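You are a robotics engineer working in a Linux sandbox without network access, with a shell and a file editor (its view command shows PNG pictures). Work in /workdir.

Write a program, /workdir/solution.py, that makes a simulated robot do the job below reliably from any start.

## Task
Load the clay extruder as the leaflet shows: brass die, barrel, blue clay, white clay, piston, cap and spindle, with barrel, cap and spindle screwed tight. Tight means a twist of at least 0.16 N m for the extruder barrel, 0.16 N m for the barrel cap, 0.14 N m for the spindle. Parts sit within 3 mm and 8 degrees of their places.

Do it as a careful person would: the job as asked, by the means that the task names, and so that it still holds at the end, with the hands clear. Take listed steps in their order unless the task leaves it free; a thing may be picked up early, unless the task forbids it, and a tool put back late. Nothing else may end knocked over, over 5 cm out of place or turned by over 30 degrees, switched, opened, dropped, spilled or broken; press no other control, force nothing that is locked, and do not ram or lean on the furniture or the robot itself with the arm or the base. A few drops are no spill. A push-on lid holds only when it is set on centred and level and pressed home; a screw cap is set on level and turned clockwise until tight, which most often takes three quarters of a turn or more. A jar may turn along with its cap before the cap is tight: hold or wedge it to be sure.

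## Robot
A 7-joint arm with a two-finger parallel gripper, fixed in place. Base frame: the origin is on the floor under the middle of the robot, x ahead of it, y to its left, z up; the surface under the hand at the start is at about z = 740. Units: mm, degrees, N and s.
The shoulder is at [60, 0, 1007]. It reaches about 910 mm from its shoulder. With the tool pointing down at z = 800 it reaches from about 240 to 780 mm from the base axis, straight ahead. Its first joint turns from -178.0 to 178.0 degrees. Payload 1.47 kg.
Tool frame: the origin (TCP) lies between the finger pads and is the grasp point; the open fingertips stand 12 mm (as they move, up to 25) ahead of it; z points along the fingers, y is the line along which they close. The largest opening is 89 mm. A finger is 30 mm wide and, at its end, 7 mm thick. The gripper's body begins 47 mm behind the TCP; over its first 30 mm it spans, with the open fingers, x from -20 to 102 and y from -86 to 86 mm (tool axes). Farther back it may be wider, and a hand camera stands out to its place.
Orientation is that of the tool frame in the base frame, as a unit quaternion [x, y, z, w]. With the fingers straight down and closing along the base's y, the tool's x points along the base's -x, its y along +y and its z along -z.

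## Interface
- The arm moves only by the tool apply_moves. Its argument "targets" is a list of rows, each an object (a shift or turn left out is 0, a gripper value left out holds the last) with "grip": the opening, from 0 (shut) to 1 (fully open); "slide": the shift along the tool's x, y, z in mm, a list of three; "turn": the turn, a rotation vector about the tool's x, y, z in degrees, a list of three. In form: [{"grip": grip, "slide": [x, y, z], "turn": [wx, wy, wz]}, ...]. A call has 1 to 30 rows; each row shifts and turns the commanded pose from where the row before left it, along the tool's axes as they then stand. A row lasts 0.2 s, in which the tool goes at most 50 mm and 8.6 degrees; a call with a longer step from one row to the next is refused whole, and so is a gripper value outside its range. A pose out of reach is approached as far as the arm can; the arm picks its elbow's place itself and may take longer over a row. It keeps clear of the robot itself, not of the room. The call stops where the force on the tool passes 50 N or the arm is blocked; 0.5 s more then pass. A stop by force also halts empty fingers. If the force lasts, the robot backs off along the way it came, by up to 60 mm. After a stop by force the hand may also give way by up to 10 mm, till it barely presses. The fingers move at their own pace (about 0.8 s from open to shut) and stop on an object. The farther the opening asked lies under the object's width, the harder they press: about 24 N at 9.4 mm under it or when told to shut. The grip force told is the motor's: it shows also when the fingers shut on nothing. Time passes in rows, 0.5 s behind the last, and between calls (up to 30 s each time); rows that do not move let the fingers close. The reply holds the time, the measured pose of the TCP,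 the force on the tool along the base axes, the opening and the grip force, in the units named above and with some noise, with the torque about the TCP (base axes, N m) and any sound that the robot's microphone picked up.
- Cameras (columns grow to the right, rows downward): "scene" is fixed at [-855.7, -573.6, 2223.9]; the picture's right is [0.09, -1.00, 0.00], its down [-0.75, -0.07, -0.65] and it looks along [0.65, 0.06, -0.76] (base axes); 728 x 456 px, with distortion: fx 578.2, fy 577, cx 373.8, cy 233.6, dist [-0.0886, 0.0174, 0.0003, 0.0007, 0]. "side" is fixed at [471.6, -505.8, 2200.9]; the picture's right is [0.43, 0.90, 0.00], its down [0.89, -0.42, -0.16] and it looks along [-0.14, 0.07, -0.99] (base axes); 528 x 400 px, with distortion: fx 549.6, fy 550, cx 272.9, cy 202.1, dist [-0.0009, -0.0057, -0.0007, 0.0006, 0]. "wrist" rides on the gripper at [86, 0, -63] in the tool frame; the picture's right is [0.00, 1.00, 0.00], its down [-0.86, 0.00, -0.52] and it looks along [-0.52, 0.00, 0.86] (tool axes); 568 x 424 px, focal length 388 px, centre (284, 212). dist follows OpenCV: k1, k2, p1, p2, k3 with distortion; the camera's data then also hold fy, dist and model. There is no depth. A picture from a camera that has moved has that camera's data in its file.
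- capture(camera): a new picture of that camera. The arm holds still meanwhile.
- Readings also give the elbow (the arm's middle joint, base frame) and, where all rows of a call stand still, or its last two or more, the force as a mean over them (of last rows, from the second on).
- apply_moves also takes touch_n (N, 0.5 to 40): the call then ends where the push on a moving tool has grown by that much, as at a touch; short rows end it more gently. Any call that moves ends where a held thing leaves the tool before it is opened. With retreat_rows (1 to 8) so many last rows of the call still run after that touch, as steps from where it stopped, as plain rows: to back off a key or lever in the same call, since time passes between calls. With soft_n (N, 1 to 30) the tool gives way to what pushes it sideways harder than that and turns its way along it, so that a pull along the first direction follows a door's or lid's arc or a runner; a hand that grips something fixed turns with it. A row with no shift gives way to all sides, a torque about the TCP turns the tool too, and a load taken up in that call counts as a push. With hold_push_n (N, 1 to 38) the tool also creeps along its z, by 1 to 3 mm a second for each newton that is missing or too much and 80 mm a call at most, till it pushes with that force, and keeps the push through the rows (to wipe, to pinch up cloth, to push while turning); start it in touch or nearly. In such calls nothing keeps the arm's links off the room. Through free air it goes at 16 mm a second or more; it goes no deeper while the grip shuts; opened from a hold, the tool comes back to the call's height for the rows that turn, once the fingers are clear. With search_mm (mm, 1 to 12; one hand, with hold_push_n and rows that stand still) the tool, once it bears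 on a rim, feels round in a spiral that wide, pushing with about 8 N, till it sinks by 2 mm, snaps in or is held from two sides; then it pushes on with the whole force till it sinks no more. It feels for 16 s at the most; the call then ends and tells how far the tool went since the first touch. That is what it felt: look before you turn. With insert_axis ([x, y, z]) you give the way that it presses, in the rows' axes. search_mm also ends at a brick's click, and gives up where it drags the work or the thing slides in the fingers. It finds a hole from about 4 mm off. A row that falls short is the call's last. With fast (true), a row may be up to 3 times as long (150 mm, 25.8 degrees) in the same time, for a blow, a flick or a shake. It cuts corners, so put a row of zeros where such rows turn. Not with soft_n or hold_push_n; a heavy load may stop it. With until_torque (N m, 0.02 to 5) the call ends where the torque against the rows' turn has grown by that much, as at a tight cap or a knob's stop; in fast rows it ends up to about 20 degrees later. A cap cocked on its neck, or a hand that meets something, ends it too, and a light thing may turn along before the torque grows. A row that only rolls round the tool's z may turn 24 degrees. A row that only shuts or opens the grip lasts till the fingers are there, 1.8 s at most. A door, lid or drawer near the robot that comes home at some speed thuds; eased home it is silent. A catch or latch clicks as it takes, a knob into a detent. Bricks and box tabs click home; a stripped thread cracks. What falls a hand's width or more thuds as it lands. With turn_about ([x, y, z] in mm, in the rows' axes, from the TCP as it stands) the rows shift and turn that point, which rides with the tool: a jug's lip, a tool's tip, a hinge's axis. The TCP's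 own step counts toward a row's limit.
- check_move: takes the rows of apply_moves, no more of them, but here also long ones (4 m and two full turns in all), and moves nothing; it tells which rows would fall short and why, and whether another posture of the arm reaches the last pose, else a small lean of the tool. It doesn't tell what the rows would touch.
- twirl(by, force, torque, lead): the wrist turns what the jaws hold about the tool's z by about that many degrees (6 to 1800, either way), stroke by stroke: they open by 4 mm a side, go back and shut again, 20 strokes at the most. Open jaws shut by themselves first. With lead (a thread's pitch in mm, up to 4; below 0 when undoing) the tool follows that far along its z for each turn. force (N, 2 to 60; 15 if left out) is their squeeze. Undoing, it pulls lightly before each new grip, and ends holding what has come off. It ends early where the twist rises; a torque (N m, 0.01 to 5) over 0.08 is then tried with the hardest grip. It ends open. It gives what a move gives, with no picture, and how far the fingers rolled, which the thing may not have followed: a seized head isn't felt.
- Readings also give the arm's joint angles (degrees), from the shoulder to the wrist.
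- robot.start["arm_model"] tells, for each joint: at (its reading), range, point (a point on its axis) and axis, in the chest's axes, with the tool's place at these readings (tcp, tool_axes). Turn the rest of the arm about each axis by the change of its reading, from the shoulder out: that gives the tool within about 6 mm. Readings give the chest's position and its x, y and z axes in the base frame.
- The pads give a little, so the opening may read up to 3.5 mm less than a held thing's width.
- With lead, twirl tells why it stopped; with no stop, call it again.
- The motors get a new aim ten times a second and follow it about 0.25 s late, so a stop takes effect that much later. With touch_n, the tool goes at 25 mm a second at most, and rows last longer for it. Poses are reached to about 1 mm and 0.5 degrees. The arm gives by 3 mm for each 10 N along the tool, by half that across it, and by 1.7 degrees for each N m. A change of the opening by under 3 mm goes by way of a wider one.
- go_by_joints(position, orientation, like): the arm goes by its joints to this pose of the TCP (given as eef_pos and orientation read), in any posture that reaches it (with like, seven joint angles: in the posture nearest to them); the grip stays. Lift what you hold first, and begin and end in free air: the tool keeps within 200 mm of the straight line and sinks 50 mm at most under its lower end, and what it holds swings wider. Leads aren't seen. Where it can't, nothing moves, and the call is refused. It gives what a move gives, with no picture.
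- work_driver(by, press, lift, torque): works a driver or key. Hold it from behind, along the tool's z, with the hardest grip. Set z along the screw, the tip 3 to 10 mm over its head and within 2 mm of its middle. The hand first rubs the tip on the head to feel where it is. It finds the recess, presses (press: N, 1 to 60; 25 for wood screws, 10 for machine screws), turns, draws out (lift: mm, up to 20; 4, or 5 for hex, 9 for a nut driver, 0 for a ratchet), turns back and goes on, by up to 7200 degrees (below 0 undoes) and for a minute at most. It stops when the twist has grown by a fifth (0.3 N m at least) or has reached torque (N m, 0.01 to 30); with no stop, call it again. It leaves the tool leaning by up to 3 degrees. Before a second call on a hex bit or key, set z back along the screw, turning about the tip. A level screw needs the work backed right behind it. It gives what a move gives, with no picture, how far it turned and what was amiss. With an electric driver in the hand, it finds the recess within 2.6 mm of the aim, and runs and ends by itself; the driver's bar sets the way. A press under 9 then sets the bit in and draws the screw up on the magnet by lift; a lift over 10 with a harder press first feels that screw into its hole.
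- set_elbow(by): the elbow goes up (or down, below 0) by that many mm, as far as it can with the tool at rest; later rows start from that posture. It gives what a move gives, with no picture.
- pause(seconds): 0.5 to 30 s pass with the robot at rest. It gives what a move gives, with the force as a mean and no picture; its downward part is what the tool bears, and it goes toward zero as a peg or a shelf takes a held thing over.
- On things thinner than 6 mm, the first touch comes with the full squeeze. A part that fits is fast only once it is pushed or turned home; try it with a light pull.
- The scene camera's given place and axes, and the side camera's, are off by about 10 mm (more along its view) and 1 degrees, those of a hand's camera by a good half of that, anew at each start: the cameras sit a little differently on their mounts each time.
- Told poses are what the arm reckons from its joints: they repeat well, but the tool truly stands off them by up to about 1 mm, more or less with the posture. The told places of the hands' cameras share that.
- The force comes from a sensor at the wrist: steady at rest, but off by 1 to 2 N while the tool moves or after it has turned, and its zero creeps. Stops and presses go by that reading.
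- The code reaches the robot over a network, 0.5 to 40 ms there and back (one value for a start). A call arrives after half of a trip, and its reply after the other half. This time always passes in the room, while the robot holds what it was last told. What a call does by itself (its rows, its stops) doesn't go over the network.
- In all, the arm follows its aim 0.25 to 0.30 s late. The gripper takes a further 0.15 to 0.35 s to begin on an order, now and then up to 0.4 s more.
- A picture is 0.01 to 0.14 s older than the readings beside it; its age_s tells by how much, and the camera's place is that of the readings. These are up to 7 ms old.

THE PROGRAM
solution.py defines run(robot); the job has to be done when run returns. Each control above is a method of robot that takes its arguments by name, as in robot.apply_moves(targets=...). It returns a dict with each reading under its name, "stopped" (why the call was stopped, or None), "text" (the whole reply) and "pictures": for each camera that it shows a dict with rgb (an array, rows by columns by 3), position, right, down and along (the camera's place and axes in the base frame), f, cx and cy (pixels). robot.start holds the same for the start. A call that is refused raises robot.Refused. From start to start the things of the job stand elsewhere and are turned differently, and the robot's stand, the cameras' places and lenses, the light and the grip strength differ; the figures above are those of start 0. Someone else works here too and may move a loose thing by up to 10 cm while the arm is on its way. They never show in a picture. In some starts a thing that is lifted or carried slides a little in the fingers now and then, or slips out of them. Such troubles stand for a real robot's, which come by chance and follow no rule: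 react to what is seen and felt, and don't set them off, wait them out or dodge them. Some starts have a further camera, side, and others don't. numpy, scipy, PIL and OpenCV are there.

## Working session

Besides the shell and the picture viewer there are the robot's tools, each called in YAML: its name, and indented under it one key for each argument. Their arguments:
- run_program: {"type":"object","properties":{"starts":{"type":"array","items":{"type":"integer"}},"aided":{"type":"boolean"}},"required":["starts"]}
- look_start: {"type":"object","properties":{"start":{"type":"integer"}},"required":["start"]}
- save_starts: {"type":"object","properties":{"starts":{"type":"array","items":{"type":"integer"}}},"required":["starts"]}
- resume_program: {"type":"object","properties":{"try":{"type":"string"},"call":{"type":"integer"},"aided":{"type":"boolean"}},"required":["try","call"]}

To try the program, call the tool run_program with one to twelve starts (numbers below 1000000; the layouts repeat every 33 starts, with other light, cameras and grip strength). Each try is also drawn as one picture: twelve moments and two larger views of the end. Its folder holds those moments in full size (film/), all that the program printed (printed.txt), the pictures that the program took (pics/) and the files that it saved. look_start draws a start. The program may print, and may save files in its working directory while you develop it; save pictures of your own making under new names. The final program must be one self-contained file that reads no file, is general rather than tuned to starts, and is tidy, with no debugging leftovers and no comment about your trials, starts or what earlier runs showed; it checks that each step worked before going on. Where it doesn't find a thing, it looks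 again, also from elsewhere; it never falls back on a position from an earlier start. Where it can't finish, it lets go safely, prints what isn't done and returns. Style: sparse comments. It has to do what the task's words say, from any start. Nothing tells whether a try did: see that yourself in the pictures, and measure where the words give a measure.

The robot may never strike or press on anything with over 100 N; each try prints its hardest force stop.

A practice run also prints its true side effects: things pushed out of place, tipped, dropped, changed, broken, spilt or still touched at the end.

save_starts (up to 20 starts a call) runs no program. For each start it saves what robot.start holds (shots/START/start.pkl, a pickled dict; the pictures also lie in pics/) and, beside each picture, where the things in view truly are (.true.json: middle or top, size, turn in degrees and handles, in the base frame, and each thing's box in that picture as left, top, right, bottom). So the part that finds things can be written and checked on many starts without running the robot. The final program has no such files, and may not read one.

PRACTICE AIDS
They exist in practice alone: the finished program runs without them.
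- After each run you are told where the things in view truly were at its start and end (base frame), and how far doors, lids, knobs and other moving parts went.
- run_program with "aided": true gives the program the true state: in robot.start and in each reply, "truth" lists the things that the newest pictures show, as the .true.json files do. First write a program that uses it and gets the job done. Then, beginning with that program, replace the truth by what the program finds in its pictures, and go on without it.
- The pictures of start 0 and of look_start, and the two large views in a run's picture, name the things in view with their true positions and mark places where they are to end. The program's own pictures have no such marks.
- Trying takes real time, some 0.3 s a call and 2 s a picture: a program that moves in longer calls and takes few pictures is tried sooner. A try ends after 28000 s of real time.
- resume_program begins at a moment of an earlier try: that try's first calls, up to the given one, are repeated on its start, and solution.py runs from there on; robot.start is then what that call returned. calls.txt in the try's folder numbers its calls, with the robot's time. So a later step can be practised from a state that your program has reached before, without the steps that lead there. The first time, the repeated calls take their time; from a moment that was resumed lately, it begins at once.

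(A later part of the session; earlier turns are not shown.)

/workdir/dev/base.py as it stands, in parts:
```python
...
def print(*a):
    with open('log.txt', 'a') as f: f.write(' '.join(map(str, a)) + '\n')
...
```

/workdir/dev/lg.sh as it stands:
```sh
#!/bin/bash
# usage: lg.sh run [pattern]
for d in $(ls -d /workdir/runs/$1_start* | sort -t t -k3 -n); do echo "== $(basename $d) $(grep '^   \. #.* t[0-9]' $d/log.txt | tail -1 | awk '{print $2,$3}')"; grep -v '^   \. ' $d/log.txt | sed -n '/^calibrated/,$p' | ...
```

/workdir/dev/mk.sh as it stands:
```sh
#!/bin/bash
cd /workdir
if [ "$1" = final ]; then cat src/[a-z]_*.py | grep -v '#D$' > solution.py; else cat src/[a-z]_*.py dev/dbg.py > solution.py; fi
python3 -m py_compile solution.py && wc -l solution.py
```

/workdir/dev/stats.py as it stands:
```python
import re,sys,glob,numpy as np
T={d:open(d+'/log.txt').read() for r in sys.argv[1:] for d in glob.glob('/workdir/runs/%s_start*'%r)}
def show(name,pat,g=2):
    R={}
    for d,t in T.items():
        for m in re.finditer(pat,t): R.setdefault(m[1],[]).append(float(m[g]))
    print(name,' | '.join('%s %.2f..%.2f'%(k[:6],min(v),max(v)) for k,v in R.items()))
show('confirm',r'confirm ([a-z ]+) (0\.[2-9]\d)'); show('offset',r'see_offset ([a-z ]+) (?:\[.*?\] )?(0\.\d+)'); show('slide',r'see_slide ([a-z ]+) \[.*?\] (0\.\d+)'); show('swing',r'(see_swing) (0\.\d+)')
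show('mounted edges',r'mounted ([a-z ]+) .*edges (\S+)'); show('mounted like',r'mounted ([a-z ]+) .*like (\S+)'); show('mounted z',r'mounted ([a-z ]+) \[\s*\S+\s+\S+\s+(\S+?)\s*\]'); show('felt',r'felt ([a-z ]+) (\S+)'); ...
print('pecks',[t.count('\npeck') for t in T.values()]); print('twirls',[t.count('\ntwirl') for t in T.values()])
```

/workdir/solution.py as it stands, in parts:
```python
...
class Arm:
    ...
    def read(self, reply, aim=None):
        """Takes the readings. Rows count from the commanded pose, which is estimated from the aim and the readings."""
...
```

run_program:
  starts: [122,125,126,127,128,129,130,131,142,136]

```text
start 122: the program ran to its end; ended at 658 s after 243 calls; force stops 0; side effects: none; picture: runs/035_start122/film.png
truly, at the start (base frame, mm): brass die middle [234.0, 474.0, 774.0], turned -66.0 degrees; blue clay slug middle [426.0, 154.0, 753.0], turned 144.0 degrees; white clay slug middle [321.0, 265.0, 753.0], turned -80.0 degrees; piston middle [373.0, 196.0, 751.0], turned 37.0 degrees; extruder barrel middle [613.0, 448.0, 792.0], turned 157.0 degrees; barrel cap middle [683.0, 84.0, 755.0], turned 97.0 degrees; spindle middle [533.0, 360.0, 771.0], turned -48.0 degrees; black die middle [254.0, 428.0, 774.0], turned -66.0 degrees; steel die middle [214.0, 520.0, 774.0], turned -66.0 degrees; die rack middle [244.0, 451.0, 758.0], turned -66.0 degrees
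truly, at the end (base frame, mm): brass die middle [478.0, 272.0, 812.0], turned -143.0 degrees; blue clay slug middle [477.0, 273.0, 837.0], turned 168.0 degrees; white clay slug middle [477.0, 274.0, 864.0], turned -87.0 degrees; piston middle [477.0, 273.0, 889.0], turned 94.0 degrees; extruder barrel middle [477.0, 272.0, 853.0], turned 151.0 degrees; barrel cap middle [477.0, 272.0, 906.0], turned 132.0 degrees; spindle middle [477.0, 273.0, 945.0], turned -163.0 degrees; black die middle [254.0, 428.0, 774.0], turned -66.0 degrees

start 125: the program ran to its end; ended at 659 s after 241 calls; force stops 0; side effects: none; picture: runs/035_start125/film.png
truly, at the start (base frame, mm): brass die middle [192.0, 553.0, 774.0], turned -46.0 degrees; blue clay slug middle [448.0, 138.0, 753.0], turned -70.0 degrees; white clay slug middle [203.0, 387.0, 753.0], turned 76.0 degrees; piston middle [357.0, 209.0, 751.0], turned -97.0 degrees; extruder barrel middle [92.0, 452.0, 792.0], turned 20.0 degrees; barrel cap middle [319.0, 275.0, 755.0], turned -125.0 degrees; spindle middle [295.0, 652.0, 763.0], turned -119.0 degrees; leaflet middle [737.0, 174.0, 873.0], turned -53.0 degrees; black die middle [227.0, 517.0, 774.0], turned -46.0 degrees; die rack middle [209.0, 535.0, 758.0], turned -46.0 degrees
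truly, at the end (base frame, mm): brass die middle [371.0, 307.0, 812.0], turned -137.0 degrees; blue clay slug middle [372.0, 308.0, 837.0], turned -33.0 degrees; white clay slug middle [370.0, 308.0, 864.0], turned 55.0 degrees; piston middle [371.0, 308.0, 889.0], turned 12.0 degrees; extruder barrel middle [371.0, 308.0, 853.0], turned -22.0 degrees; barrel cap middle [371.0, 308.0, 906.0], turned 89.0 degrees; spindle middle [371.0, 308.0, 945.0], turned -119.0 degrees; black die middle [227.0, 517.0, 774.0], turned -46.0 degrees

start 126: the program ran to its end; ended at 650 s after 254 calls; force stops 0; side effects: none; picture: runs/035_start126/film.png
truly, at the start (base frame, mm): brass die middle [583.0, 534.0, 774.0], turned -42.0 degrees; blue clay slug middle [736.0, 17.0, 753.0], turned -102.0 degrees; white clay slug middle [680.0, 87.0, 753.0], turned -126.0 degrees; piston middle [512.0, 411.0, 751.0], turned 116.0 degrees; extruder barrel middle [433.0, 354.0, 792.0], turned 155.0 degrees; barrel cap middle [468.0, 201.0, 755.0], turned 134.0 degrees; spindle middle [605.0, 194.0, 763.0], turned 8.0 degrees; steel die middle [546.0, 567.0, 774.0], turned -42.0 degrees; black die middle [620.0, 500.0, 774.0], turned -42.0 degrees
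truly, at the end (base frame, mm): brass die middle [583.0, 309.0, 812.0], turned -67.0 degrees; blue clay slug middle [583.0, 307.0, 837.0], turned -46.0 degrees; white clay slug middle [583.0, 308.0, 864.0], turned -109.0 degrees; piston middle [584.0, 308.0, 889.0], turned 73.0 degrees; extruder barrel middle [583.0, 308.0, 853.0], turned 138.0 degrees; barrel cap middle [583.0, 308.0, 906.0], turned 161.0 degrees; spindle middle [583.0, 308.0, 945.0], turned 170.0 degrees

start 127: the program ran to its end; ended at 678 s after 267 calls; force stops 0; side effects: none; picture: runs/035_start127/film.png
truly, at the start (base frame, mm): brass die middle [444.0, 571.0, 774.0], turned -43.0 degrees; blue clay slug middle [500.0, 166.0, 753.0], turned -165.0 degrees; white clay slug middle [704.0, 186.0, 753.0], turned 111.0 degrees; piston middle [421.0, 273.0, 751.0], turned -43.0 degrees; extruder barrel middle [579.0, 182.0, 792.0], turned 130.0 degrees; barrel cap middle [520.0, 265.0, 755.0], turned 7.0 degrees; spindle middle [368.0, 485.0, 763.0], turned 99.0 degrees; black die middle [481.0, 537.0, 774.0], turned -43.0 degrees; die rack middle [463.0, 554.0, 758.0], turned -43.0 degrees; steel die middle [408.0, 605.0, 774.0], turned -43.0 degrees
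truly, at the end (base frame, mm): brass die middle [478.0, 343.0, 812.0], turned -140.0 degrees; blue clay slug middle [478.0, 342.0, 837.0], turned -153.0 degrees; white clay slug middle [478.0, 343.0, 864.0], turned 176.0 degrees; piston middle [477.0, 344.0, 889.0], turned -35.0 degrees; extruder barrel middle [477.0, 343.0, 853.0], turned 149.0 degrees; barrel cap middle [477.0, 343.0, 906.0], turned 143.0 degrees; spindle middle [478.0, 343.0, 945.0], turned 46.0 degrees; black die middle [481.0, 537.0, 774.0], turned -43.0 degrees; die rack middle [463.0, 554.0, 758.0], turned -43.0 degrees

start 128: the program ran to its end; ended at 656 s after 241 calls; force stops 0; side effects: none; picture: runs/035_start128/film.png
truly, at the start (base frame, mm): brass die middle [327.0, 498.0, 774.0], turned -52.0 degrees; blue clay slug middle [672.0, 2.0, 753.0], turned 125.0 degrees; white clay slug middle [492.0, 12.0, 753.0], turned 6.0 degrees; piston middle [232.0, 384.0, 751.0], turned -38.0 degrees; extruder barrel middle [281.0, 282.0, 792.0], turned -94.0 degrees; barrel cap middle [451.0, 100.0, 755.0], turned -20.0 degrees; spindle middle [364.0, 168.0, 763.0], turned -26.0 degrees; leaflet middle [732.0, 204.0, 873.0], turned -58.0 degrees
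truly, at the end (base frame, mm): brass die middle [443.0, 237.0, 812.0], turned -140.0 degrees; blue clay slug middle [442.0, 238.0, 837.0], turned -161.0 degrees; white clay slug middle [442.0, 237.0, 864.0], turned 43.0 degrees; piston middle [442.0, 236.0, 889.0], turned -68.0 degrees; extruder barrel middle [442.0, 237.0, 853.0], turned -113.0 degrees; barrel cap middle [442.0, 237.0, 906.0], turned -21.0 degrees; spindle middle [442.0, 237.0, 945.0], turned -123.0 degrees; leaflet middle [732.0, 204.0, 873.0], turned -58.0 degrees; black die middle [358.0, 458.0, 774.0], turned -52.0 degrees; die rack middle [343.0, 478.0, 758.0], turned -52.0 degrees

start 129: the program ran to its end; ended at 635 s after 236 calls; force stops 0; side effects: none; picture: runs/035_start129/film.png
truly, at the start (base frame, mm): brass die middle [298.0, 511.0, 774.0], turned -58.0 degrees; blue clay slug middle [609.0, 365.0, 753.0], turned 96.0 degrees; white clay slug middle [617.0, 92.0, 753.0], turned -100.0 degrees; piston middle [510.0, 439.0, 751.0], turned -176.0 degrees; extruder barrel middle [261.0, 295.0, 792.0], turned 123.0 degrees; barrel cap middle [475.0, 197.0, 755.0], turned 120.0 degrees; spindle middle [409.0, 306.0, 763.0], turned 177.0 degrees
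truly, at the end (base frame, mm): brass die middle [477.0, 273.0, 812.0], turned -149.0 degrees; blue clay slug middle [478.0, 273.0, 837.0], turned -9.0 degrees; white clay slug middle [477.0, 273.0, 864.0], turned -76.0 degrees; piston middle [477.0, 273.0, 889.0], turned 175.0 degrees; extruder barrel middle [477.0, 272.0, 853.0], turned 101.0 degrees; barrel cap middle [477.0, 272.0, 906.0], turned -129.0 degrees; spindle middle [477.0, 272.0, 945.0], turned 18.0 degrees; black die middle [325.0, 468.0, 774.0], turned -58.0 degrees; die rack middle [311.0, 490.0, 758.0], turned -58.0 degrees

start 130: the program ran to its end; ended at 641 s after 243 calls; force stops 0; side effects: none; picture: runs/035_start130/film.png
truly, at the start (base frame, mm): brass die middle [345.0, 628.0, 774.0], turned -10.0 degrees; blue clay slug middle [607.0, 220.0, 753.0], turned -51.0 degrees; white clay slug middle [561.0, 505.0, 753.0], turned 168.0 degrees; piston middle [202.0, 582.0, 751.0], turned -44.0 degrees; extruder barrel middle [335.0, 399.0, 792.0], turned -30.0 degrees; barrel cap middle [492.0, 206.0, 755.0], turned 41.0 degrees; spindle middle [80.0, 569.0, 763.0], turned -159.0 degrees; leaflet middle [787.0, 291.0, 873.0], turned -34.0 degrees
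truly, at the end (base frame, mm): brass die middle [406.0, 414.0, 812.0], turned 44.0 degrees; blue clay slug middle [408.0, 414.0, 837.0], turned 26.0 degrees; white clay slug middle [407.0, 414.0, 864.0], turned 165.0 degrees; piston middle [406.0, 414.0, 889.0], turned -75.0 degrees; extruder barrel middle [407.0, 414.0, 853.0], turned -4.0 degrees; barrel cap middle [407.0, 414.0, 906.0], turned 63.0 degrees; spindle middle [406.0, 414.0, 945.0], turned -143.0 degrees

start 131: the program ran to its end; ended at 789 s after 310 calls; force stops 0; side effects: none; picture: runs/035_start131/film.png
truly, at the start (base frame, mm): brass die middle [266.0, 692.0, 774.0], turned -31.0 degrees; blue clay slug middle [448.0, 367.0, 753.0], turned 136.0 degrees; white clay slug middle [531.0, 319.0, 753.0], turned 106.0 degrees; piston middle [114.0, 583.0, 751.0], turned -8.0 degrees; extruder barrel middle [354.0, 347.0, 792.0], turned 77.0 degrees; barrel cap middle [472.0, 261.0, 755.0], turned -10.0 degrees; spindle middle [511.0, 619.0, 763.0], turned 54.0 degrees; steel die middle [224.0, 718.0, 774.0], turned -31.0 degrees
truly, at the end (base frame, mm): brass die middle [442.0, 449.0, 812.0], turned -115.0 degrees; blue clay slug middle [442.0, 449.0, 837.0], turned -119.0 degrees; white clay slug middle [442.0, 448.0, 864.0], turned 108.0 degrees; piston middle [442.0, 450.0, 889.0], turned -44.0 degrees; extruder barrel middle [442.0, 449.0, 853.0], turned 77.0 degrees; barrel cap middle [442.0, 449.0, 906.0], turned 4.0 degrees; spindle middle [442.0, 449.0, 945.0], turned -87.0 degrees

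start 142: the program ran to its end; ended at 639 s after 233 calls; force stops 0; side effects: none; picture: runs/035_start142/film.png
truly, at the start (base frame, mm): brass die middle [407.0, 535.0, 774.0], turned -20.0 degrees; blue clay slug middle [665.0, 1.0, 753.0], turned 84.0 degrees; white clay slug middle [601.0, 348.0, 753.0], turned 117.0 degrees; piston middle [240.0, 386.0, 751.0], turned 126.0 degrees; extruder barrel middle [399.0, 382.0, 792.0], turned 16.0 degrees; barrel cap middle [324.0, 304.0, 755.0], turned 98.0 degrees; spindle middle [202.0, 468.0, 763.0], turned -167.0 degrees; steel die middle [360.0, 552.0, 774.0], turned -20.0 degrees
truly, at the end (base frame, mm): brass die middle [478.0, 273.0, 812.0], turned 37.0 degrees; blue clay slug middle [477.0, 273.0, 837.0], turned 110.0 degrees; white clay slug middle [477.0, 272.0, 864.0], turned 108.0 degrees; piston middle [478.0, 273.0, 889.0], turned 68.0 degrees; extruder barrel middle [477.0, 272.0, 853.0], turned 0.0 degrees; barrel cap middle [477.0, 272.0, 906.0], turned 78.0 degrees; spindle middle [477.0, 272.0, 945.0], turned 16.0 degrees; black die middle [454.0, 517.0, 774.0], turned -20.0 degrees; die rack middle [430.0, 526.0, 758.0], turned -20.0 degrees

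start 136: the program ran to its end; ended at 618 s after 209 calls; force stops 0; side effects: none; picture: runs/035_start136/film.png
truly, at the start (base frame, mm): brass die middle [413.0, 655.0, 774.0], turned -35.0 degrees; blue clay slug middle [565.0, 57.0, 753.0], turned 157.0 degrees; white clay slug middle [589.0, 491.0, 753.0], turned 7.0 degrees; piston middle [377.0, 538.0, 751.0], turned -147.0 degrees; extruder barrel middle [493.0, 261.0, 792.0], turned 129.0 degrees; barrel cap middle [397.0, 359.0, 755.0], turned 145.0 degrees; spindle middle [234.0, 564.0, 763.0], turned -134.0 degrees; steel die middle [372.0, 684.0, 774.0], turned -35.0 degrees; black die middle [454.0, 626.0, 774.0], turned -35.0 degrees; die rack middle [433.0, 641.0, 758.0], turned -35.0 degrees
truly, at the end (base frame, mm): brass die middle [478.0, 343.0, 812.0], turned 66.0 degrees; blue clay slug middle [476.0, 344.0, 837.0], turned -166.0 degrees; white clay slug middle [478.0, 342.0, 864.0], turned 32.0 degrees; piston middle [478.0, 343.0, 889.0], turned -168.0 degrees; extruder barrel middle [477.0, 343.0, 853.0], turned 98.0 degrees; barrel cap middle [477.0, 343.0, 906.0], turned 34.0 degrees; spindle middle [477.0, 343.0, 945.0], turned 43.0 degrees
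```

```bash
cd /workdir; dev/lg.sh 035 'TROUBLE|put down|slid$|FAILED' 130; python3 dev/stats.py 035; for d in runs/035_start*; do echo $d $(wc -c < $d/printed.txt) $(grep -c "twirl.*twist" $d/log.txt); done
```

```text
== 035_start122 #243 t658
put down spindle [637.9 110.7 762.8] [-1.  -0.2  0. ]
== 035_start125 #241 t659
TROUBLE spindle it sits too high
== 035_start126 #254 t650
TROUBLE blue clay the fingers met something
== 035_start127 #267 t678
TROUBLE piston it is not in the fingers
== 035_start128 #241 t656
== 035_start129 #236 t635
== 035_start130 #243 t641
== 035_start131 #310 t789
put down spindle [292.1 552.3 795.4] [-0.4 -0.9  0. ]
put down spindle [554.3 268.7 763.7] [-0.5  0.8 -0. ]
put down spindle [570.2 245.4 762.6] [-0.9  0.5  0. ]
== 035_start136 #209 t618
== 035_start142 #233 t639
confirm brass  0.33..0.56 | barrel 0.30..0.39 | blue c 0.44..0.54 | white  0.28..0.43 | piston 0.33..0.44 | cap 0.31..0.46 | spindl 0.31..0.38
offset brass  0.21..0.34 | barrel 0.19..0.32 | blue c 0.18..0.34 | white  0.17..0.32 | piston 0.22..0.31 | cap 0.08..0.36 | spindl 0.24..0.30
slide brass  0.32..0.48 | barrel 0.34..0.46 | blue c 0.30..0.43 | white  0.29..0.39 | piston 0.41..0.45 | cap 0.22..0.37
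swing see_sw 0.22..0.35
mounted edges brass  0.32..0.40 | barrel 0.33..0.39 | blue c 0.32..0.42 | white  0.36..0.47 | piston 0.38..0.68 | cap 0.36..0.47 | spindl 0.14..0.35
mounted like brass  0.58..0.95 | barrel 0.72..0.91 | blue c 0.56..0.69 | white  0.59..0.77 | piston 0.39..0.54 | cap 0.84..0.96 | spindl 0.79..1.00
mounted z brass  -2.50..1.60 | barrel -1.90..0.20 | blue c 0.00..0.00 | white  0.00..0.00 | piston 0.00..0.00 | cap -0.00..1.10 | spindl 0.10..3.60
felt barrel -0.30..0.20 | cap -0.80..-0.40 | spindl -1.20..0.50
touch brass  11.20..14.20 | barrel -0.60..4.50 | blue c 0.90..18.60 | white  1.80..10.40 | piston 8.70..10.60 | cap -0.00..5.00
pecks [2, 1, 1, 5, 1, 4, 1, 1, 3, 1]
twirls [6, 6, 7, 6, 5, 6, 6, 6, 6, 5]
runs/035_start122 0 3
runs/035_start125 0 4
runs/035_start126 0 3
runs/035_start127 0 3
runs/035_start128 0 3
runs/035_start129 0 3
runs/035_start130 0 3
runs/035_start131 0 3
runs/035_start136 0 3
runs/035_start142 0 3
```

```bash
cd /workdir; echo ---125; grep -v '^   \. ' runs/035_start125/log.txt | tail -16 | cut -c1-220; echo ---126; grep -n -B9 -A4 'TROUBLE' runs/035_start126/log.txt | cut -c1-230; echo ---127; grep -n -B9 -A3 'TROUBLE' runs/035_start127/log.txt | cut -c1-230; echo ---131;  grep -v '^   \. ' runs/035_start131/log.txt | tail -48 | cut -c1-200
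```

```text
---125
confirm spindle 0.32 [1.6 1.3 0. ]
see_offset spindle 0.25 [-1.2  0.  -0.3] turn -0.9 roll 10.3/12.0 [-2.5  0.   2.2]
see_swing 0.29 [ 0.7  0.  -0.2] turn 0.3
see_swing 0.28 [ 0.6 -0.2 -0.1] turn 0.3
felt spindle -1.1 True
see_swing 0.27 [ 1.8  0.1 -0.2] turn -0.3
peck [0. 0. 0.] [0.8 0.4 0. ] depth 4.0 
twirl 1060.0 7 down 9.7 None
twirl 363.0 5 down 12.7 the twist at the wrist rose to the torque asked for
mounted spindle [-0.3  0.3  3.6] edges 0.18 like 0.80
mounted spindle [-0.2 -0.1  3.3] edges 0.19 like 0.91
mounted spindle [0.  0.  3.3] edges 0.20 like 1.00
TROUBLE spindle it sits too high
mounted spindle [ 0.  -0.1  2.2] edges 0.24 like 0.81
twirl 2.0 2 down -0.2 the twist at the wrist rose to the torque asked for
mounted spindle [-0.2  0.2  1.5] edges 0.26 like 0.79
---126
134-   . #111 picture 29
135-mounted barrel [-0.3  0.5 -0.5] edges 0.38 like 0.90
136-   . #112 t239 [687.6 162.5 928.5] [14.5 -0.2  0. ] F [ 0.2  0.3 -0.2] gap 47.2 j [12 38  4 69 -2 73  1]   
137-   . #113 t240 [737.3  17.8 847.7] [ 1.4  0.1 -0. ] F [ 0.6 -0.1  1.1] gap 47.2 j [ 2 49  0 64  0 67  0]   
138-plan blue clay 0.9 [ 2. -0.  0.] theta 0 47
139-   . #114 picture 30
140-confirm blue clay 0.50 [ 0.4 -0.6  0. ]
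141-   . #115 t244 [735.6  18.3 771.9] [ 1.5 -0.2 -0.1] F [ 0.1 -0.4  0. ] gap 46.8 j [ 2 54  0 68  0 58  0]   
142-   . #116 t245 [735.3  18.7 822.3] [ 1.5 -0.1 -0.1] F [ 0.1 -0.4  0.2] gap 47.2 j [ 2 50  0 66  0 64  0]   
143:TROUBLE blue clay the fingers met something
144-   . #117 t247 [742.1  13.1 942.8] [-13.3   6.8   0.1] F [ 0.2 -0.1  0. ] gap 88.8 j [ 4 40 -4 66  1 67 14]   
145-   . #118 t249 [ 755.     3.2 1043. ] [-38.6  18.1  -0. ] F [ 1.5 -0.1 -0.7] gap 88.8 j [ 11  37 -12  59  -5  72  42]   
146-   . #119 picture 31
147-   . #120 t250 [ 760.2   19.4 1043.6] [ 1.7 18.1 -0.2] F [1.6 0.4 0. ] gap 88.8 j [ 2 33 -1 65  0 64  0]   
---127
182-   . #145 t298 [427.4 276.7 951.4] [-15.  15.  -0.] F [0.2 0.4 0.2] gap 48.1 j [-10 -10  50 130  -6  48  59]  {'out of reach, approached as far as the arm can': 'row 1'} OUTOFREACH
183-   . #146 t300 [423.3 272.7 935. ] [-60.4   6.4  -0.1] F [ 0.2  0.1 -0.1] gap 48.1 j [-13   0  53 122  -7  59 104]   
184-   . #147 t302 [420.1 270.2 844.8] [-92.9  -0.    0. ] F [ 0.2  0.1 -0.1] gap 48.1 j [-14  11  52 131 -12  43 139]   
185-   . #148 t303 [420.  270.3 844.8] [-92.9  -0.    0. ] F [ 0.  -0.1 -0.2] gap 48.1 j [-14  11  52 131 -12  43 139]  {'out of reach, approached as far as the arm can': 'row 1'} OUTOFREACH
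186-plan piston 1.7 [-93.  -0.   0.] theta 0 48
187-   . #149 picture 38
188-confirm piston 0.35 [0.7 1.9 0. ]
189-   . #150 t307 [420.4 272.2 775.6] [-92.9  -0.    0. ] F [ 0.2 -0.2  0.6] gap 48.1 j [ -6  22  42 132 -26  35 149]   
190-   . #151 t309 [420.4 272.1 775.7] [-92.9  -0.    0. ] F [ 0.2 -0.1  0.5] gap 0.0 j [ -6  22  42 132 -26  35 149]   
191:TROUBLE piston it is not in the fingers
192-   . #152 t310 [420.4 272.1 775.7] [-92.9  -0.    0. ] F [ 0.  -0.3  0.4] gap 15.9 j [ -6  22  42 132 -26  35 149]   
193-   . #153 t312 [420.6 271.3 835.6] [-92.9  -0.    0.2] F [ 0.2  0.3 -0.1] gap 15.9 j [-14  12  51 131 -15  42 141]   
194-   . #154 t314 [ 425.6  249.2 1043.7] [-78.   17.7   0. ] F [0.2 0.1 0.3] gap 88.8 j [-12  -1  55 105 -15  85 122]   
---131
see_offset blue clay [0.4 0.6 0. ] 0.25
see_slide blue clay [-0.5  0. ] 0.35 null 0.35
touch blue clay depth 9.9 of 10.5
mounted blue clay [-1.6  0.7  0. ] edges 0.35 like 0.59
plan white clay 0.7 [34. -0.  0.] theta 0 47
confirm white clay 0.40 [-0.3  0.   0. ]
see_offset white clay [0.4 0.  0. ] 0.27
see_slide white clay [0.2 0. ] 0.38 null 0.38
touch white clay depth 9.6 of 10.0
mounted white clay [ 0.6 -0.4  0. ] edges 0.39 like 0.65
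plan piston 0.6 [85. -0.  0.] theta 0 48
confirm piston 0.38 [-0.2 -0.7  0. ]
see_offset piston [ 0.4 -0.6 -0. ] 0.31
see_slide piston [-0.2  0. ] 0.44 null 0.44
touch piston depth 9.5 of 10.0
mounted piston [-0.9  1.3  0. ] edges 0.42 like 0.54
plan cap 1.7 [32. -0.  0.] theta 0 68
confirm cap 0.46 [-1.   0.1  0. ]
see_offset cap [-0.8 -0.3  0. ] 0.31
see_slide cap [ 0.2 -0.6] 0.33 null 0.33
felt cap -0.4 True
touch cap depth 0.8 of 5.0
searched cap depth 5.2
twirl 1039.0 8 down 10.5 the twist at the wrist rose to the torque asked for
mounted cap [ 0.2 -0.2  0.7] edges 0.47 like 0.94
plan spindle 20.0 [144.  -0. -15.] theta -90 26
confirm spindle 0.32 [-0.5 -0.8  0. ]
put down spindle [292.1 552.3 795.4] [-0.4 -0.9  0. ]
find spindle [(0.38, 180, ([260.9, 487.5, 784.1])), (0.11, 75, ([276.8, 488.9, 756. ])), (0.1, 75, ([251. , 500.9, 756. ])), (0.1, 75, ([277.8, 488.5, 756. ]))]
plan spindle 8.2 [128. -30.   0.] theta 150 26
confirm spindle 0.36 [-1.   0.9  0. ]
put down spindle [554.3 268.7 763.7] [-0.5  0.8 -0. ]
find spindle [(0.34, 90, ([515.9, 332.2, 763. ])), (0.2, 75, ([514.8, 337.8, 756. ])), (0.07, 180, ([489.2, 347.5, 784.1])), (0.05, 180, ([513.3, 355.7, 784.1]))]
plan spindle 14.4 [120.  45.   0.] theta 135 67
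confirm spindle 0.31 [0.5 0.4 0. ]
put down spindle [570.2 245.4 762.6] [-0.9  0.5  0. ]
find spindle [(0.33, 90, ([530.7, 266.3, 763. ])), (0.17, 75, ([525.4, 265.5, 756. ])), (0.09, 180, ([508.8, 280.1, 784.1])), (0.02, 180, ([511.7, 250.1, 784.1]))]
plan spindle 10.1 [-27.  45.   0.] theta -45 67
confirm spindle 0.38 [-0.3  0.5  0. ]
see_offset spindle 0.30 [0.1 0.4 0.1] turn 0.4 roll -1.5/0.0 [ 0.7 -0.  -0.6]
see_swing 0.35 [ 1.3  0.4 -0.5] turn 0.7
see_swing 0.33 [ 1.3  0.5 -0.4] turn 0.7
felt spindle -0.5 True
see_swing 0.33 [ 0.2  0.1 -0.4] turn 0.6
peck [0. 0. 0.] [-0.3  1.   0. ] depth 3.3 
twirl 1060.0 7 down 11.4 None
twirl 386.0 5 down 14.7 the twist at the wrist rose to the torque asked for
mounted spindle [ 0.1 -0.1  0.5] edges 0.24 like 0.88
```

View /workdir/runs/035_start125/film.png

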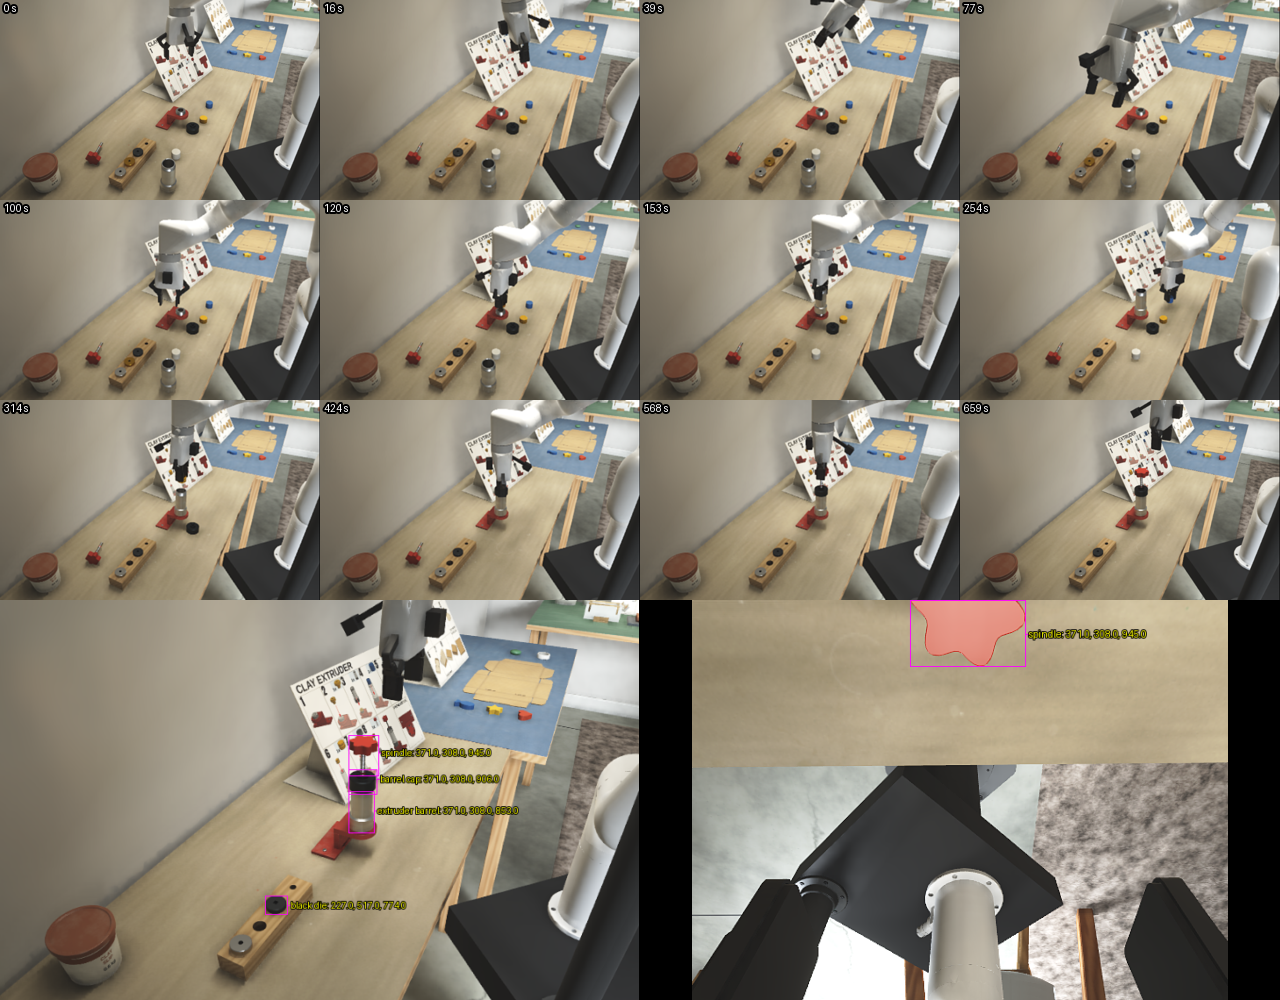

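```bash
cd /workdir; dev/mk.sh final; awk 'length>120' solution.py | wc -l; grep -n -E 'dbg|log\(|open\(|pickle|#' solution.py; python3 -m pyflakes solution.py 2>&1 | head; ls runs/035_start125 runs/035_start125/film
```

```text
1506 solution.py
0
23:# The stand's boss: height of its top over the table, outer and inner radius.
25:# The spindle: how far its red ring is from its tip, and the width of its rod.
27:# The holes of the die rack, in its frame.
146:    r, g, b = np.moveaxis(np.log(image + 8), -1, 0)
379:    width: float       # between the fingers
380:    hold: float        # the fingers reach down to this height on it
381:    waist: float       # the height by which it is found and taken when it lies
382:    face: tuple        # height and radius of the disc that shows its colour
383:    tone: tuple        # that colour, relative to the table's
385:    mouth: float       # height over the table of the rim that it enters
386:    entry: float       # how far it goes in without turning
387:    seat: float        # height over the table of its foot when loaded
388:    rests: list        # slope of its axis and height of its foot when it is loose, the usual way first
391:    flank: tuple = None  # colour and spread of its side, where they differ
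394:    clarity: float = 1   # how well the pictures fitted that pose
456:        return np.log(view.sample(view.pixel(circle(centre, radius, 16))).sum(-1) + 24)
918:    # Moving
974:    # Looking
1142:    # Picking up and putting down
1263:    # Putting in
1278:            # The table gives the knob's height better than the picture gives its distance.
python3.13: No module named pyflakes
runs/035_start125:
calls.txt
film
film.png
log.txt
pics
pics.pkl
printed.txt
solution.py

runs/035_start125/film:
00_0s.png
01_16s.png
02_39s.png
03_77s.png
04_100s.png
05_120s.png
06_153s.png
07_254s.png
08_314s.png
09_424s.png
10_568s.png
11_659s.png
```

```bash
cd /workdir; python3 - <<'E'
import ast,re,collections
src=open('solution.py').read(); t=ast.parse(src)
words=collections.Counter(re.findall(r'[A-Za-z_]\w*',src))
for n in ast.walk(t):
    if isinstance(n,(ast.FunctionDef,ast.ClassDef)) and words[n.name]<2: print('unused def',n.name)
    if isinstance(n,(ast.Import,ast.ImportFrom)):
        for a in n.names:
            nm=a.asname or a.name
            if words[nm]<2: print('unused import',nm)
for f in ast.walk(t):
    if isinstance(f,ast.FunctionDef):
        st={n.id for n in ast.walk(f) if isinstance(n,ast.Name) and isinstance(n.ctx,ast.Store)}
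        ld={n.id for n in ast.walk(f) if isinstance(n,ast.Name) and isinstance(n.ctx,ast.Load)}
        ar={a.arg for a in f.args.args}
        u=(st|ar)-ld-{'_','self'}
        if u: print(f.name,'unused',u)
at={n.attr for n in ast.walk(t) if isinstance(n,ast.Attribute) and isinstance(n.ctx,ast.Store)}
al={n.attr for n in ast.walk(t) if isinstance(n,ast.Attribute) and isinstance(n.ctx,ast.Load)}
print('attrs never read',at-al)
import builtins
defined={n.id for n in ast.walk(t) if isinstance(n,ast.Name) and isinstance(n.ctx,ast.Store)}|{n.name for n in ast.walk(t) if isinstance(n,(ast.FunctionDef,ast.ClassDef))}|{a.arg for n in ast.walk(t) if isinstance(n,ast.arguments) for a in n.args+n.kwonlyargs+[x for x in (n.vararg,n.kwarg) if x]}|{a.asname or a.name for n in ast.walk(t) if isinstance(n,(ast.Import,ast.ImportFrom)) for a in n.names}|{n.name for n in ast.walk(t) if isinstance(n,ast.ExceptHandler)}|set(dir(builtins))
print('undefined',{n.id for n in ast.walk(t) if isinstance(n,ast.Name)}-defined)
print([k for k in re.findall(r'^([A-Z_]+)(?:, [A-Z_]+)? =',src,re.M) if words[k]<2])
E
grep -n -B1 -A1 -P '^\s*$' solution.py | head -0; python3 - <<'E'
L=open('/workdir/solution.py').read().split('\n')
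for i,l in enumerate(L):
    if (l.startswith('def ') or l.startswith('class ') or l.startswith('@')) and i>2 and not L[i-1].startswith('@') and (L[i-1].strip() or L[i-2].strip() or not L[i-3].strip()): print('spacing',i+1,l)
E
```

```text
attrs never read set()
undefined set()
[]
```

run_program:
  starts: [1001,2003,3005,4007,5009,6011,7013,8015,9017,10019,11021,12023]

```text
start 1001: the program ran to its end; ended at 624 s after 227 calls; force stops 0; side effects: none; picture: runs/036_start1001/film.png
truly, at the start (base frame, mm): brass die middle [338.0, 566.0, 774.0], turned -48.0 degrees; blue clay slug middle [638.0, 76.0, 753.0], turned 141.0 degrees; white clay slug middle [720.0, 26.0, 753.0], turned -37.0 degrees; piston middle [450.0, 341.0, 751.0], turned 48.0 degrees; extruder barrel middle [504.0, 253.0, 792.0], turned 135.0 degrees; barrel cap middle [594.0, 164.0, 755.0], turned 124.0 degrees; spindle middle [667.0, 433.0, 763.0], turned -94.0 degrees
truly, at the end (base frame, mm): brass die middle [512.0, 307.0, 812.0], turned -108.0 degrees; blue clay slug middle [514.0, 308.0, 837.0], turned 176.0 degrees; white clay slug middle [512.0, 307.0, 864.0], turned -7.0 degrees; piston middle [512.0, 308.0, 889.0], turned -5.0 degrees; extruder barrel middle [513.0, 308.0, 853.0], turned 89.0 degrees; barrel cap middle [513.0, 308.0, 906.0], turned 179.0 degrees; spindle middle [513.0, 308.0, 945.0], turned -177.0 degrees; black die middle [371.0, 529.0, 774.0], turned -48.0 degrees

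start 2003: the program ran to its end; ended at 661 s after 233 calls; force stops 0; side effects: none; picture: runs/036_start2003/film.png
truly, at the start (base frame, mm): brass die middle [234.0, 474.0, 774.0], turned -66.0 degrees; blue clay slug middle [426.0, 154.0, 753.0], turned 144.0 degrees; white clay slug middle [321.0, 265.0, 753.0], turned -80.0 degrees; piston middle [373.0, 196.0, 751.0], turned 37.0 degrees; extruder barrel middle [613.0, 448.0, 792.0], turned 157.0 degrees; barrel cap middle [683.0, 84.0, 755.0], turned 97.0 degrees; spindle middle [533.0, 360.0, 771.0], turned -48.0 degrees; black die middle [254.0, 428.0, 774.0], turned -66.0 degrees; steel die middle [214.0, 520.0, 774.0], turned -66.0 degrees; die rack middle [244.0, 451.0, 758.0], turned -66.0 degrees
truly, at the end (base frame, mm): brass die middle [478.0, 272.0, 812.0], turned -143.0 degrees; blue clay slug middle [477.0, 271.0, 837.0], turned 172.0 degrees; white clay slug middle [477.0, 271.0, 864.0], turned -109.0 degrees; piston middle [477.0, 271.0, 889.0], turned 90.0 degrees; extruder barrel middle [477.0, 272.0, 853.0], turned 151.0 degrees; barrel cap middle [477.0, 272.0, 906.0], turned 138.0 degrees; spindle middle [477.0, 272.0, 945.0], turned 45.0 degrees; black die middle [254.0, 428.0, 774.0], turned -66.0 degrees

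start 3005: the program ran to its end; ended at 629 s after 217 calls; force stops 0; side effects: none; picture: runs/036_start3005/film.png
truly, at the start (base frame, mm): brass die middle [531.0, -321.0, 774.0], turned -106.0 degrees; blue clay slug middle [291.0, -228.0, 753.0], turned -96.0 degrees; white clay slug middle [247.0, -362.0, 753.0], turned -155.0 degrees; piston middle [371.0, -309.0, 751.0], turned 151.0 degrees; extruder barrel middle [423.0, -191.0, 792.0], turned 53.0 degrees; barrel cap middle [231.0, -442.0, 755.0], turned 144.0 degrees; spindle middle [308.0, -490.0, 763.0], turned -41.0 degrees; steel die middle [545.0, -273.0, 774.0], turned -106.0 degrees; black die middle [518.0, -370.0, 774.0], turned -106.0 degrees; die rack middle [524.0, -346.0, 758.0], turned -106.0 degrees
truly, at the end (base frame, mm): brass die middle [307.0, -371.0, 812.0], turned -58.0 degrees; blue clay slug middle [307.0, -370.0, 837.0], turned -102.0 degrees; white clay slug middle [306.0, -372.0, 864.0], turned -32.0 degrees; piston middle [307.0, -371.0, 889.0], turned 8.0 degrees; extruder barrel middle [308.0, -371.0, 853.0], turned 24.0 degrees; barrel cap middle [308.0, -371.0, 906.0], turned -99.0 degrees; spindle middle [308.0, -371.0, 945.0], turned 116.0 degrees; black die middle [518.0, -370.0, 774.0], turned -106.0 degrees; die rack middle [524.0, -346.0, 758.0], turned -106.0 degrees; steel die middle [545.0, -273.0, 774.0], turned -106.0 degrees

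start 4007: the program ran to its end; ended at 657 s after 239 calls; force stops 0; side effects: none; picture: runs/036_start4007/film.png
truly, at the start (base frame, mm): brass die middle [298.0, 617.0, 774.0], turned -54.0 degrees; blue clay slug middle [465.0, 245.0, 753.0], turned 45.0 degrees; white clay slug middle [194.0, 339.0, 753.0], turned -110.0 degrees; piston middle [133.0, 443.0, 751.0], turned 9.0 degrees; extruder barrel middle [315.0, 281.0, 792.0], turned -122.0 degrees; barrel cap middle [318.0, 446.0, 755.0], turned 140.0 degrees; spindle middle [346.0, 117.0, 763.0], turned -42.0 degrees; leaflet middle [635.0, 343.0, 873.0], turned -43.0 degrees
truly, at the end (base frame, mm): brass die middle [371.0, 308.0, 812.0], turned -138.0 degrees; blue clay slug middle [370.0, 308.0, 837.0], turned 121.0 degrees; white clay slug middle [372.0, 307.0, 864.0], turned -133.0 degrees; piston middle [371.0, 308.0, 889.0], turned -29.0 degrees; extruder barrel middle [371.0, 308.0, 853.0], turned -104.0 degrees; barrel cap middle [371.0, 308.0, 906.0], turned 121.0 degrees; spindle middle [371.0, 308.0, 945.0], turned -116.0 degrees; leaflet middle [635.0, 343.0, 873.0], turned -43.0 degrees; black die middle [328.0, 576.0, 774.0], turned -54.0 degrees; die rack middle [313.0, 596.0, 758.0], turned -54.0 degrees

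start 5009: the program ran to its end; ended at 688 s after 258 calls; force stops 0; side effects: none; picture: runs/036_start5009/film.png
truly, at the start (base frame, mm): brass die middle [192.0, 553.0, 774.0], turned -46.0 degrees; blue clay slug middle [448.0, 138.0, 753.0], turned -70.0 degrees; white clay slug middle [203.0, 387.0, 753.0], turned 76.0 degrees; piston middle [357.0, 209.0, 751.0], turned -97.0 degrees; extruder barrel middle [92.0, 452.0, 792.0], turned 20.0 degrees; barrel cap middle [319.0, 275.0, 755.0], turned -125.0 degrees; spindle middle [295.0, 652.0, 763.0], turned -119.0 degrees; black die middle [227.0, 517.0, 774.0], turned -46.0 degrees; steel die middle [157.0, 589.0, 774.0], turned -46.0 degrees; die rack middle [209.0, 535.0, 758.0], turned -46.0 degrees
truly, at the end (base frame, mm): brass die middle [372.0, 309.0, 812.0], turned -137.0 degrees; blue clay slug middle [372.0, 307.0, 837.0], turned -44.0 degrees; white clay slug middle [371.0, 307.0, 864.0], turned 55.0 degrees; piston middle [371.0, 308.0, 889.0], turned 6.0 degrees; extruder barrel middle [371.0, 308.0, 853.0], turned -23.0 degrees; barrel cap middle [371.0, 308.0, 906.0], turned 127.0 degrees; spindle middle [371.0, 307.0, 945.0], turned 44.0 degrees; black die middle [227.0, 517.0, 774.0], turned -46.0 degrees; die rack middle [209.0, 535.0, 758.0], turned -46.0 degrees

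start 6011: the program ran to its end; ended at 566 s after 269 calls; force stops 0; side effects: none; picture: runs/036_start6011/film.png
truly, at the start (base frame, mm): brass die middle [242.0, 619.0, 774.0], turned -26.0 degrees; blue clay slug middle [614.0, 218.0, 753.0], turned 4.0 degrees; white clay slug middle [417.0, 445.0, 753.0], turned -148.0 degrees; piston middle [441.0, 527.0, 751.0], turned -34.0 degrees; extruder barrel middle [292.0, 400.0, 792.0], turned -167.0 degrees; barrel cap middle [430.0, 300.0, 755.0], turned -130.0 degrees; spindle middle [519.0, 661.0, 763.0], turned -78.0 degrees
truly, at the end (base frame, mm): brass die middle [476.0, 414.0, 812.0], turned -135.0 degrees; blue clay slug middle [478.0, 414.0, 837.0], turned 28.0 degrees; white clay slug middle [478.0, 415.0, 864.0], turned -176.0 degrees; piston middle [478.0, 413.0, 889.0], turned -50.0 degrees; extruder barrel middle [477.0, 414.0, 853.0], turned -180.0 degrees; barrel cap middle [477.0, 414.0, 906.0], turned -86.0 degrees; spindle middle [542.0, 670.0, 755.0], turned -56.0 degrees; black die middle [286.0, 597.0, 774.0], turned -26.0 degrees; die rack middle [264.0, 608.0, 758.0], turned -26.0 degrees; steel die middle [197.0, 641.0, 774.0], turned -26.0 degrees
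Not done: spindle. Stopped at the spindle: the arm falls short

start 7013: the program ran to its end; ended at 778 s after 320 calls; force stops 0; side effects: none; picture: runs/036_start7013/film.png
truly, at the start (base frame, mm): brass die middle [248.0, 520.0, 774.0], turned -42.0 degrees; blue clay slug middle [250.0, 301.0, 753.0], turned -105.0 degrees; white clay slug middle [487.0, 190.0, 753.0], turned 29.0 degrees; piston middle [293.0, 370.0, 751.0], turned -149.0 degrees; extruder barrel middle [530.0, 112.0, 792.0], turned 105.0 degrees; barrel cap middle [591.0, -25.0, 755.0], turned -59.0 degrees; spindle middle [420.0, 470.0, 763.0], turned -138.0 degrees; steel die middle [210.0, 553.0, 774.0], turned -42.0 degrees; black die middle [285.0, 486.0, 774.0], turned -42.0 degrees; die rack middle [266.0, 503.0, 758.0], turned -42.0 degrees; slip tub middle [258.0, 788.0, 783.0], turned -45.0 degrees
truly, at the end (base frame, mm): brass die middle [407.0, 273.0, 812.0], turned -144.0 degrees; blue clay slug middle [406.0, 272.0, 837.0], turned -125.0 degrees; white clay slug middle [406.0, 271.0, 864.0], turned 72.0 degrees; piston middle [407.0, 273.0, 889.0], turned -170.0 degrees; extruder barrel middle [407.0, 272.0, 853.0], turned 131.0 degrees; barrel cap middle [407.0, 272.0, 906.0], turned 138.0 degrees; spindle middle [407.0, 272.0, 945.0], turned 24.0 degrees; black die middle [285.0, 486.0, 774.0], turned -42.0 degrees; leaflet middle [729.0, 247.0, 873.0], turned -45.0 degrees; die rack middle [266.0, 503.0, 758.0], turned -42.0 degrees

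start 8015: the program ran to its end; ended at 635 s after 216 calls; force stops 0; side effects: none; picture: runs/036_start8015/film.png
truly, at the start (base frame, mm): brass die middle [327.0, 498.0, 774.0], turned -52.0 degrees; blue clay slug middle [672.0, 2.0, 753.0], turned 125.0 degrees; white clay slug middle [492.0, 12.0, 753.0], turned 6.0 degrees; piston middle [232.0, 384.0, 751.0], turned -38.0 degrees; extruder barrel middle [281.0, 282.0, 792.0], turned -94.0 degrees; barrel cap middle [451.0, 100.0, 755.0], turned -20.0 degrees; spindle middle [364.0, 168.0, 763.0], turned -26.0 degrees; steel die middle [297.0, 538.0, 774.0], turned -52.0 degrees; black die middle [358.0, 458.0, 774.0], turned -52.0 degrees; die rack middle [343.0, 478.0, 758.0], turned -52.0 degrees; slip tub middle [293.0, 753.0, 783.0], turned -45.0 degrees
truly, at the end (base frame, mm): brass die middle [443.0, 237.0, 812.0], turned -142.0 degrees; blue clay slug middle [442.0, 237.0, 837.0], turned -162.0 degrees; white clay slug middle [443.0, 238.0, 864.0], turned 41.0 degrees; piston middle [443.0, 237.0, 889.0], turned -70.0 degrees; extruder barrel middle [442.0, 237.0, 853.0], turned -113.0 degrees; barrel cap middle [442.0, 237.0, 906.0], turned -17.0 degrees; spindle middle [442.0, 237.0, 945.0], turned -132.0 degrees; leaflet middle [732.0, 204.0, 873.0], turned -58.0 degrees; black die middle [358.0, 458.0, 774.0], turned -52.0 degrees; die rack middle [343.0, 478.0, 758.0], turned -52.0 degrees

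start 9017: the program ran to its end; ended at 697 s after 256 calls; force stops 0; side effects: none; picture: runs/036_start9017/film.png
truly, at the start (base frame, mm): brass die middle [249.0, 545.0, 774.0], turned -46.0 degrees; blue clay slug middle [490.0, 176.0, 753.0], turned -152.0 degrees; white clay slug middle [403.0, 354.0, 753.0], turned -36.0 degrees; piston middle [459.0, 556.0, 751.0], turned -7.0 degrees; extruder barrel middle [148.0, 491.0, 792.0], turned -152.0 degrees; barrel cap middle [449.0, 275.0, 755.0], turned 78.0 degrees; spindle middle [393.0, 203.0, 763.0], turned -134.0 degrees; black die middle [284.0, 509.0, 774.0], turned -46.0 degrees; die rack middle [266.0, 527.0, 758.0], turned -46.0 degrees; steel die middle [214.0, 581.0, 774.0], turned -46.0 degrees
truly, at the end (base frame, mm): brass die middle [477.0, 342.0, 812.0], turned -137.0 degrees; blue clay slug middle [478.0, 342.0, 837.0], turned -129.0 degrees; white clay slug middle [478.0, 342.0, 864.0], turned -169.0 degrees; piston middle [477.0, 343.0, 889.0], turned -17.0 degrees; extruder barrel middle [477.0, 343.0, 853.0], turned 168.0 degrees; barrel cap middle [477.0, 343.0, 906.0], turned -141.0 degrees; spindle middle [477.0, 343.0, 945.0], turned -148.0 degrees; black die middle [284.0, 509.0, 774.0], turned -46.0 degrees; die rack middle [266.0, 526.0, 758.0], turned -46.0 degrees

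start 10019: the program ran to its end; ended at 665 s after 256 calls; force stops 0; side effects: none; picture: runs/036_start10019/film.png
truly, at the start (base frame, mm): brass die middle [329.0, 507.0, 774.0], turned -51.0 degrees; blue clay slug middle [526.0, 192.0, 753.0], turned -41.0 degrees; white clay slug middle [683.0, 70.0, 753.0], turned -100.0 degrees; piston middle [440.0, 312.0, 751.0], turned -110.0 degrees; extruder barrel middle [528.0, 525.0, 792.0], turned -82.0 degrees; barrel cap middle [597.0, 174.0, 755.0], turned -38.0 degrees; spindle middle [311.0, 331.0, 763.0], turned 34.0 degrees; black die middle [361.0, 468.0, 774.0], turned -51.0 degrees
truly, at the end (base frame, mm): brass die middle [513.0, 308.0, 812.0], turned -149.0 degrees; blue clay slug middle [511.0, 308.0, 837.0], turned -6.0 degrees; white clay slug middle [513.0, 307.0, 864.0], turned -71.0 degrees; piston middle [513.0, 307.0, 889.0], turned 113.0 degrees; extruder barrel middle [513.0, 308.0, 853.0], turned -96.0 degrees; barrel cap middle [513.0, 308.0, 906.0], turned -21.0 degrees; spindle middle [512.0, 308.0, 945.0], turned -152.0 degrees; black die middle [361.0, 468.0, 774.0], turned -51.0 degrees; die rack middle [345.0, 488.0, 758.0], turned -51.0 degrees

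start 11021: the program ran to its end; ended at 726 s after 289 calls; force stops 0; side effects: none; picture: runs/036_start11021/film.png
truly, at the start (base frame, mm): brass die middle [266.0, 692.0, 774.0], turned -31.0 degrees; blue clay slug middle [448.0, 368.0, 753.0], turned 136.0 degrees; white clay slug middle [531.0, 319.0, 753.0], turned 106.0 degrees; piston middle [113.0, 583.0, 751.0], turned -8.0 degrees; extruder barrel middle [354.0, 347.0, 792.0], turned 77.0 degrees; barrel cap middle [472.0, 261.0, 755.0], turned -10.0 degrees; spindle middle [511.0, 619.0, 763.0], turned 54.0 degrees; black die middle [309.0, 666.0, 774.0], turned -31.0 degrees; die rack middle [288.0, 679.0, 758.0], turned -31.0 degrees; steel die middle [224.0, 718.0, 774.0], turned -31.0 degrees
truly, at the end (base frame, mm): brass die middle [441.0, 449.0, 812.0], turned -115.0 degrees; blue clay slug middle [441.0, 450.0, 837.0], turned -126.0 degrees; white clay slug middle [442.0, 450.0, 864.0], turned 125.0 degrees; piston middle [442.0, 449.0, 889.0], turned -49.0 degrees; extruder barrel middle [442.0, 449.0, 853.0], turned 77.0 degrees; barrel cap middle [442.0, 449.0, 906.0], turned 4.0 degrees; spindle middle [442.0, 449.0, 945.0], turned -155.0 degrees

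start 12023: the program ran to its end; ended at 627 s after 226 calls; force stops 0; side effects: none; picture: runs/036_start12023/film.png
truly, at the start (base frame, mm): brass die middle [338.0, 566.0, 774.0], turned -48.0 degrees; blue clay slug middle [638.0, 76.0, 753.0], turned 141.0 degrees; white clay slug middle [720.0, 26.0, 753.0], turned -37.0 degrees; piston middle [450.0, 341.0, 751.0], turned 48.0 degrees; extruder barrel middle [504.0, 253.0, 792.0], turned 135.0 degrees; barrel cap middle [594.0, 164.0, 755.0], turned 124.0 degrees; spindle middle [667.0, 433.0, 763.0], turned -94.0 degrees
truly, at the end (base frame, mm): brass die middle [512.0, 308.0, 812.0], turned -108.0 degrees; blue clay slug middle [512.0, 307.0, 837.0], turned 172.0 degrees; white clay slug middle [512.0, 309.0, 864.0], turned -8.0 degrees; piston middle [512.0, 308.0, 889.0], turned -8.0 degrees; extruder barrel middle [513.0, 308.0, 853.0], turned 90.0 degrees; barrel cap middle [513.0, 308.0, 906.0], turned 178.0 degrees; spindle middle [512.0, 308.0, 945.0], turned -160.0 degrees; black die middle [372.0, 529.0, 774.0], turned -48.0 degrees
```

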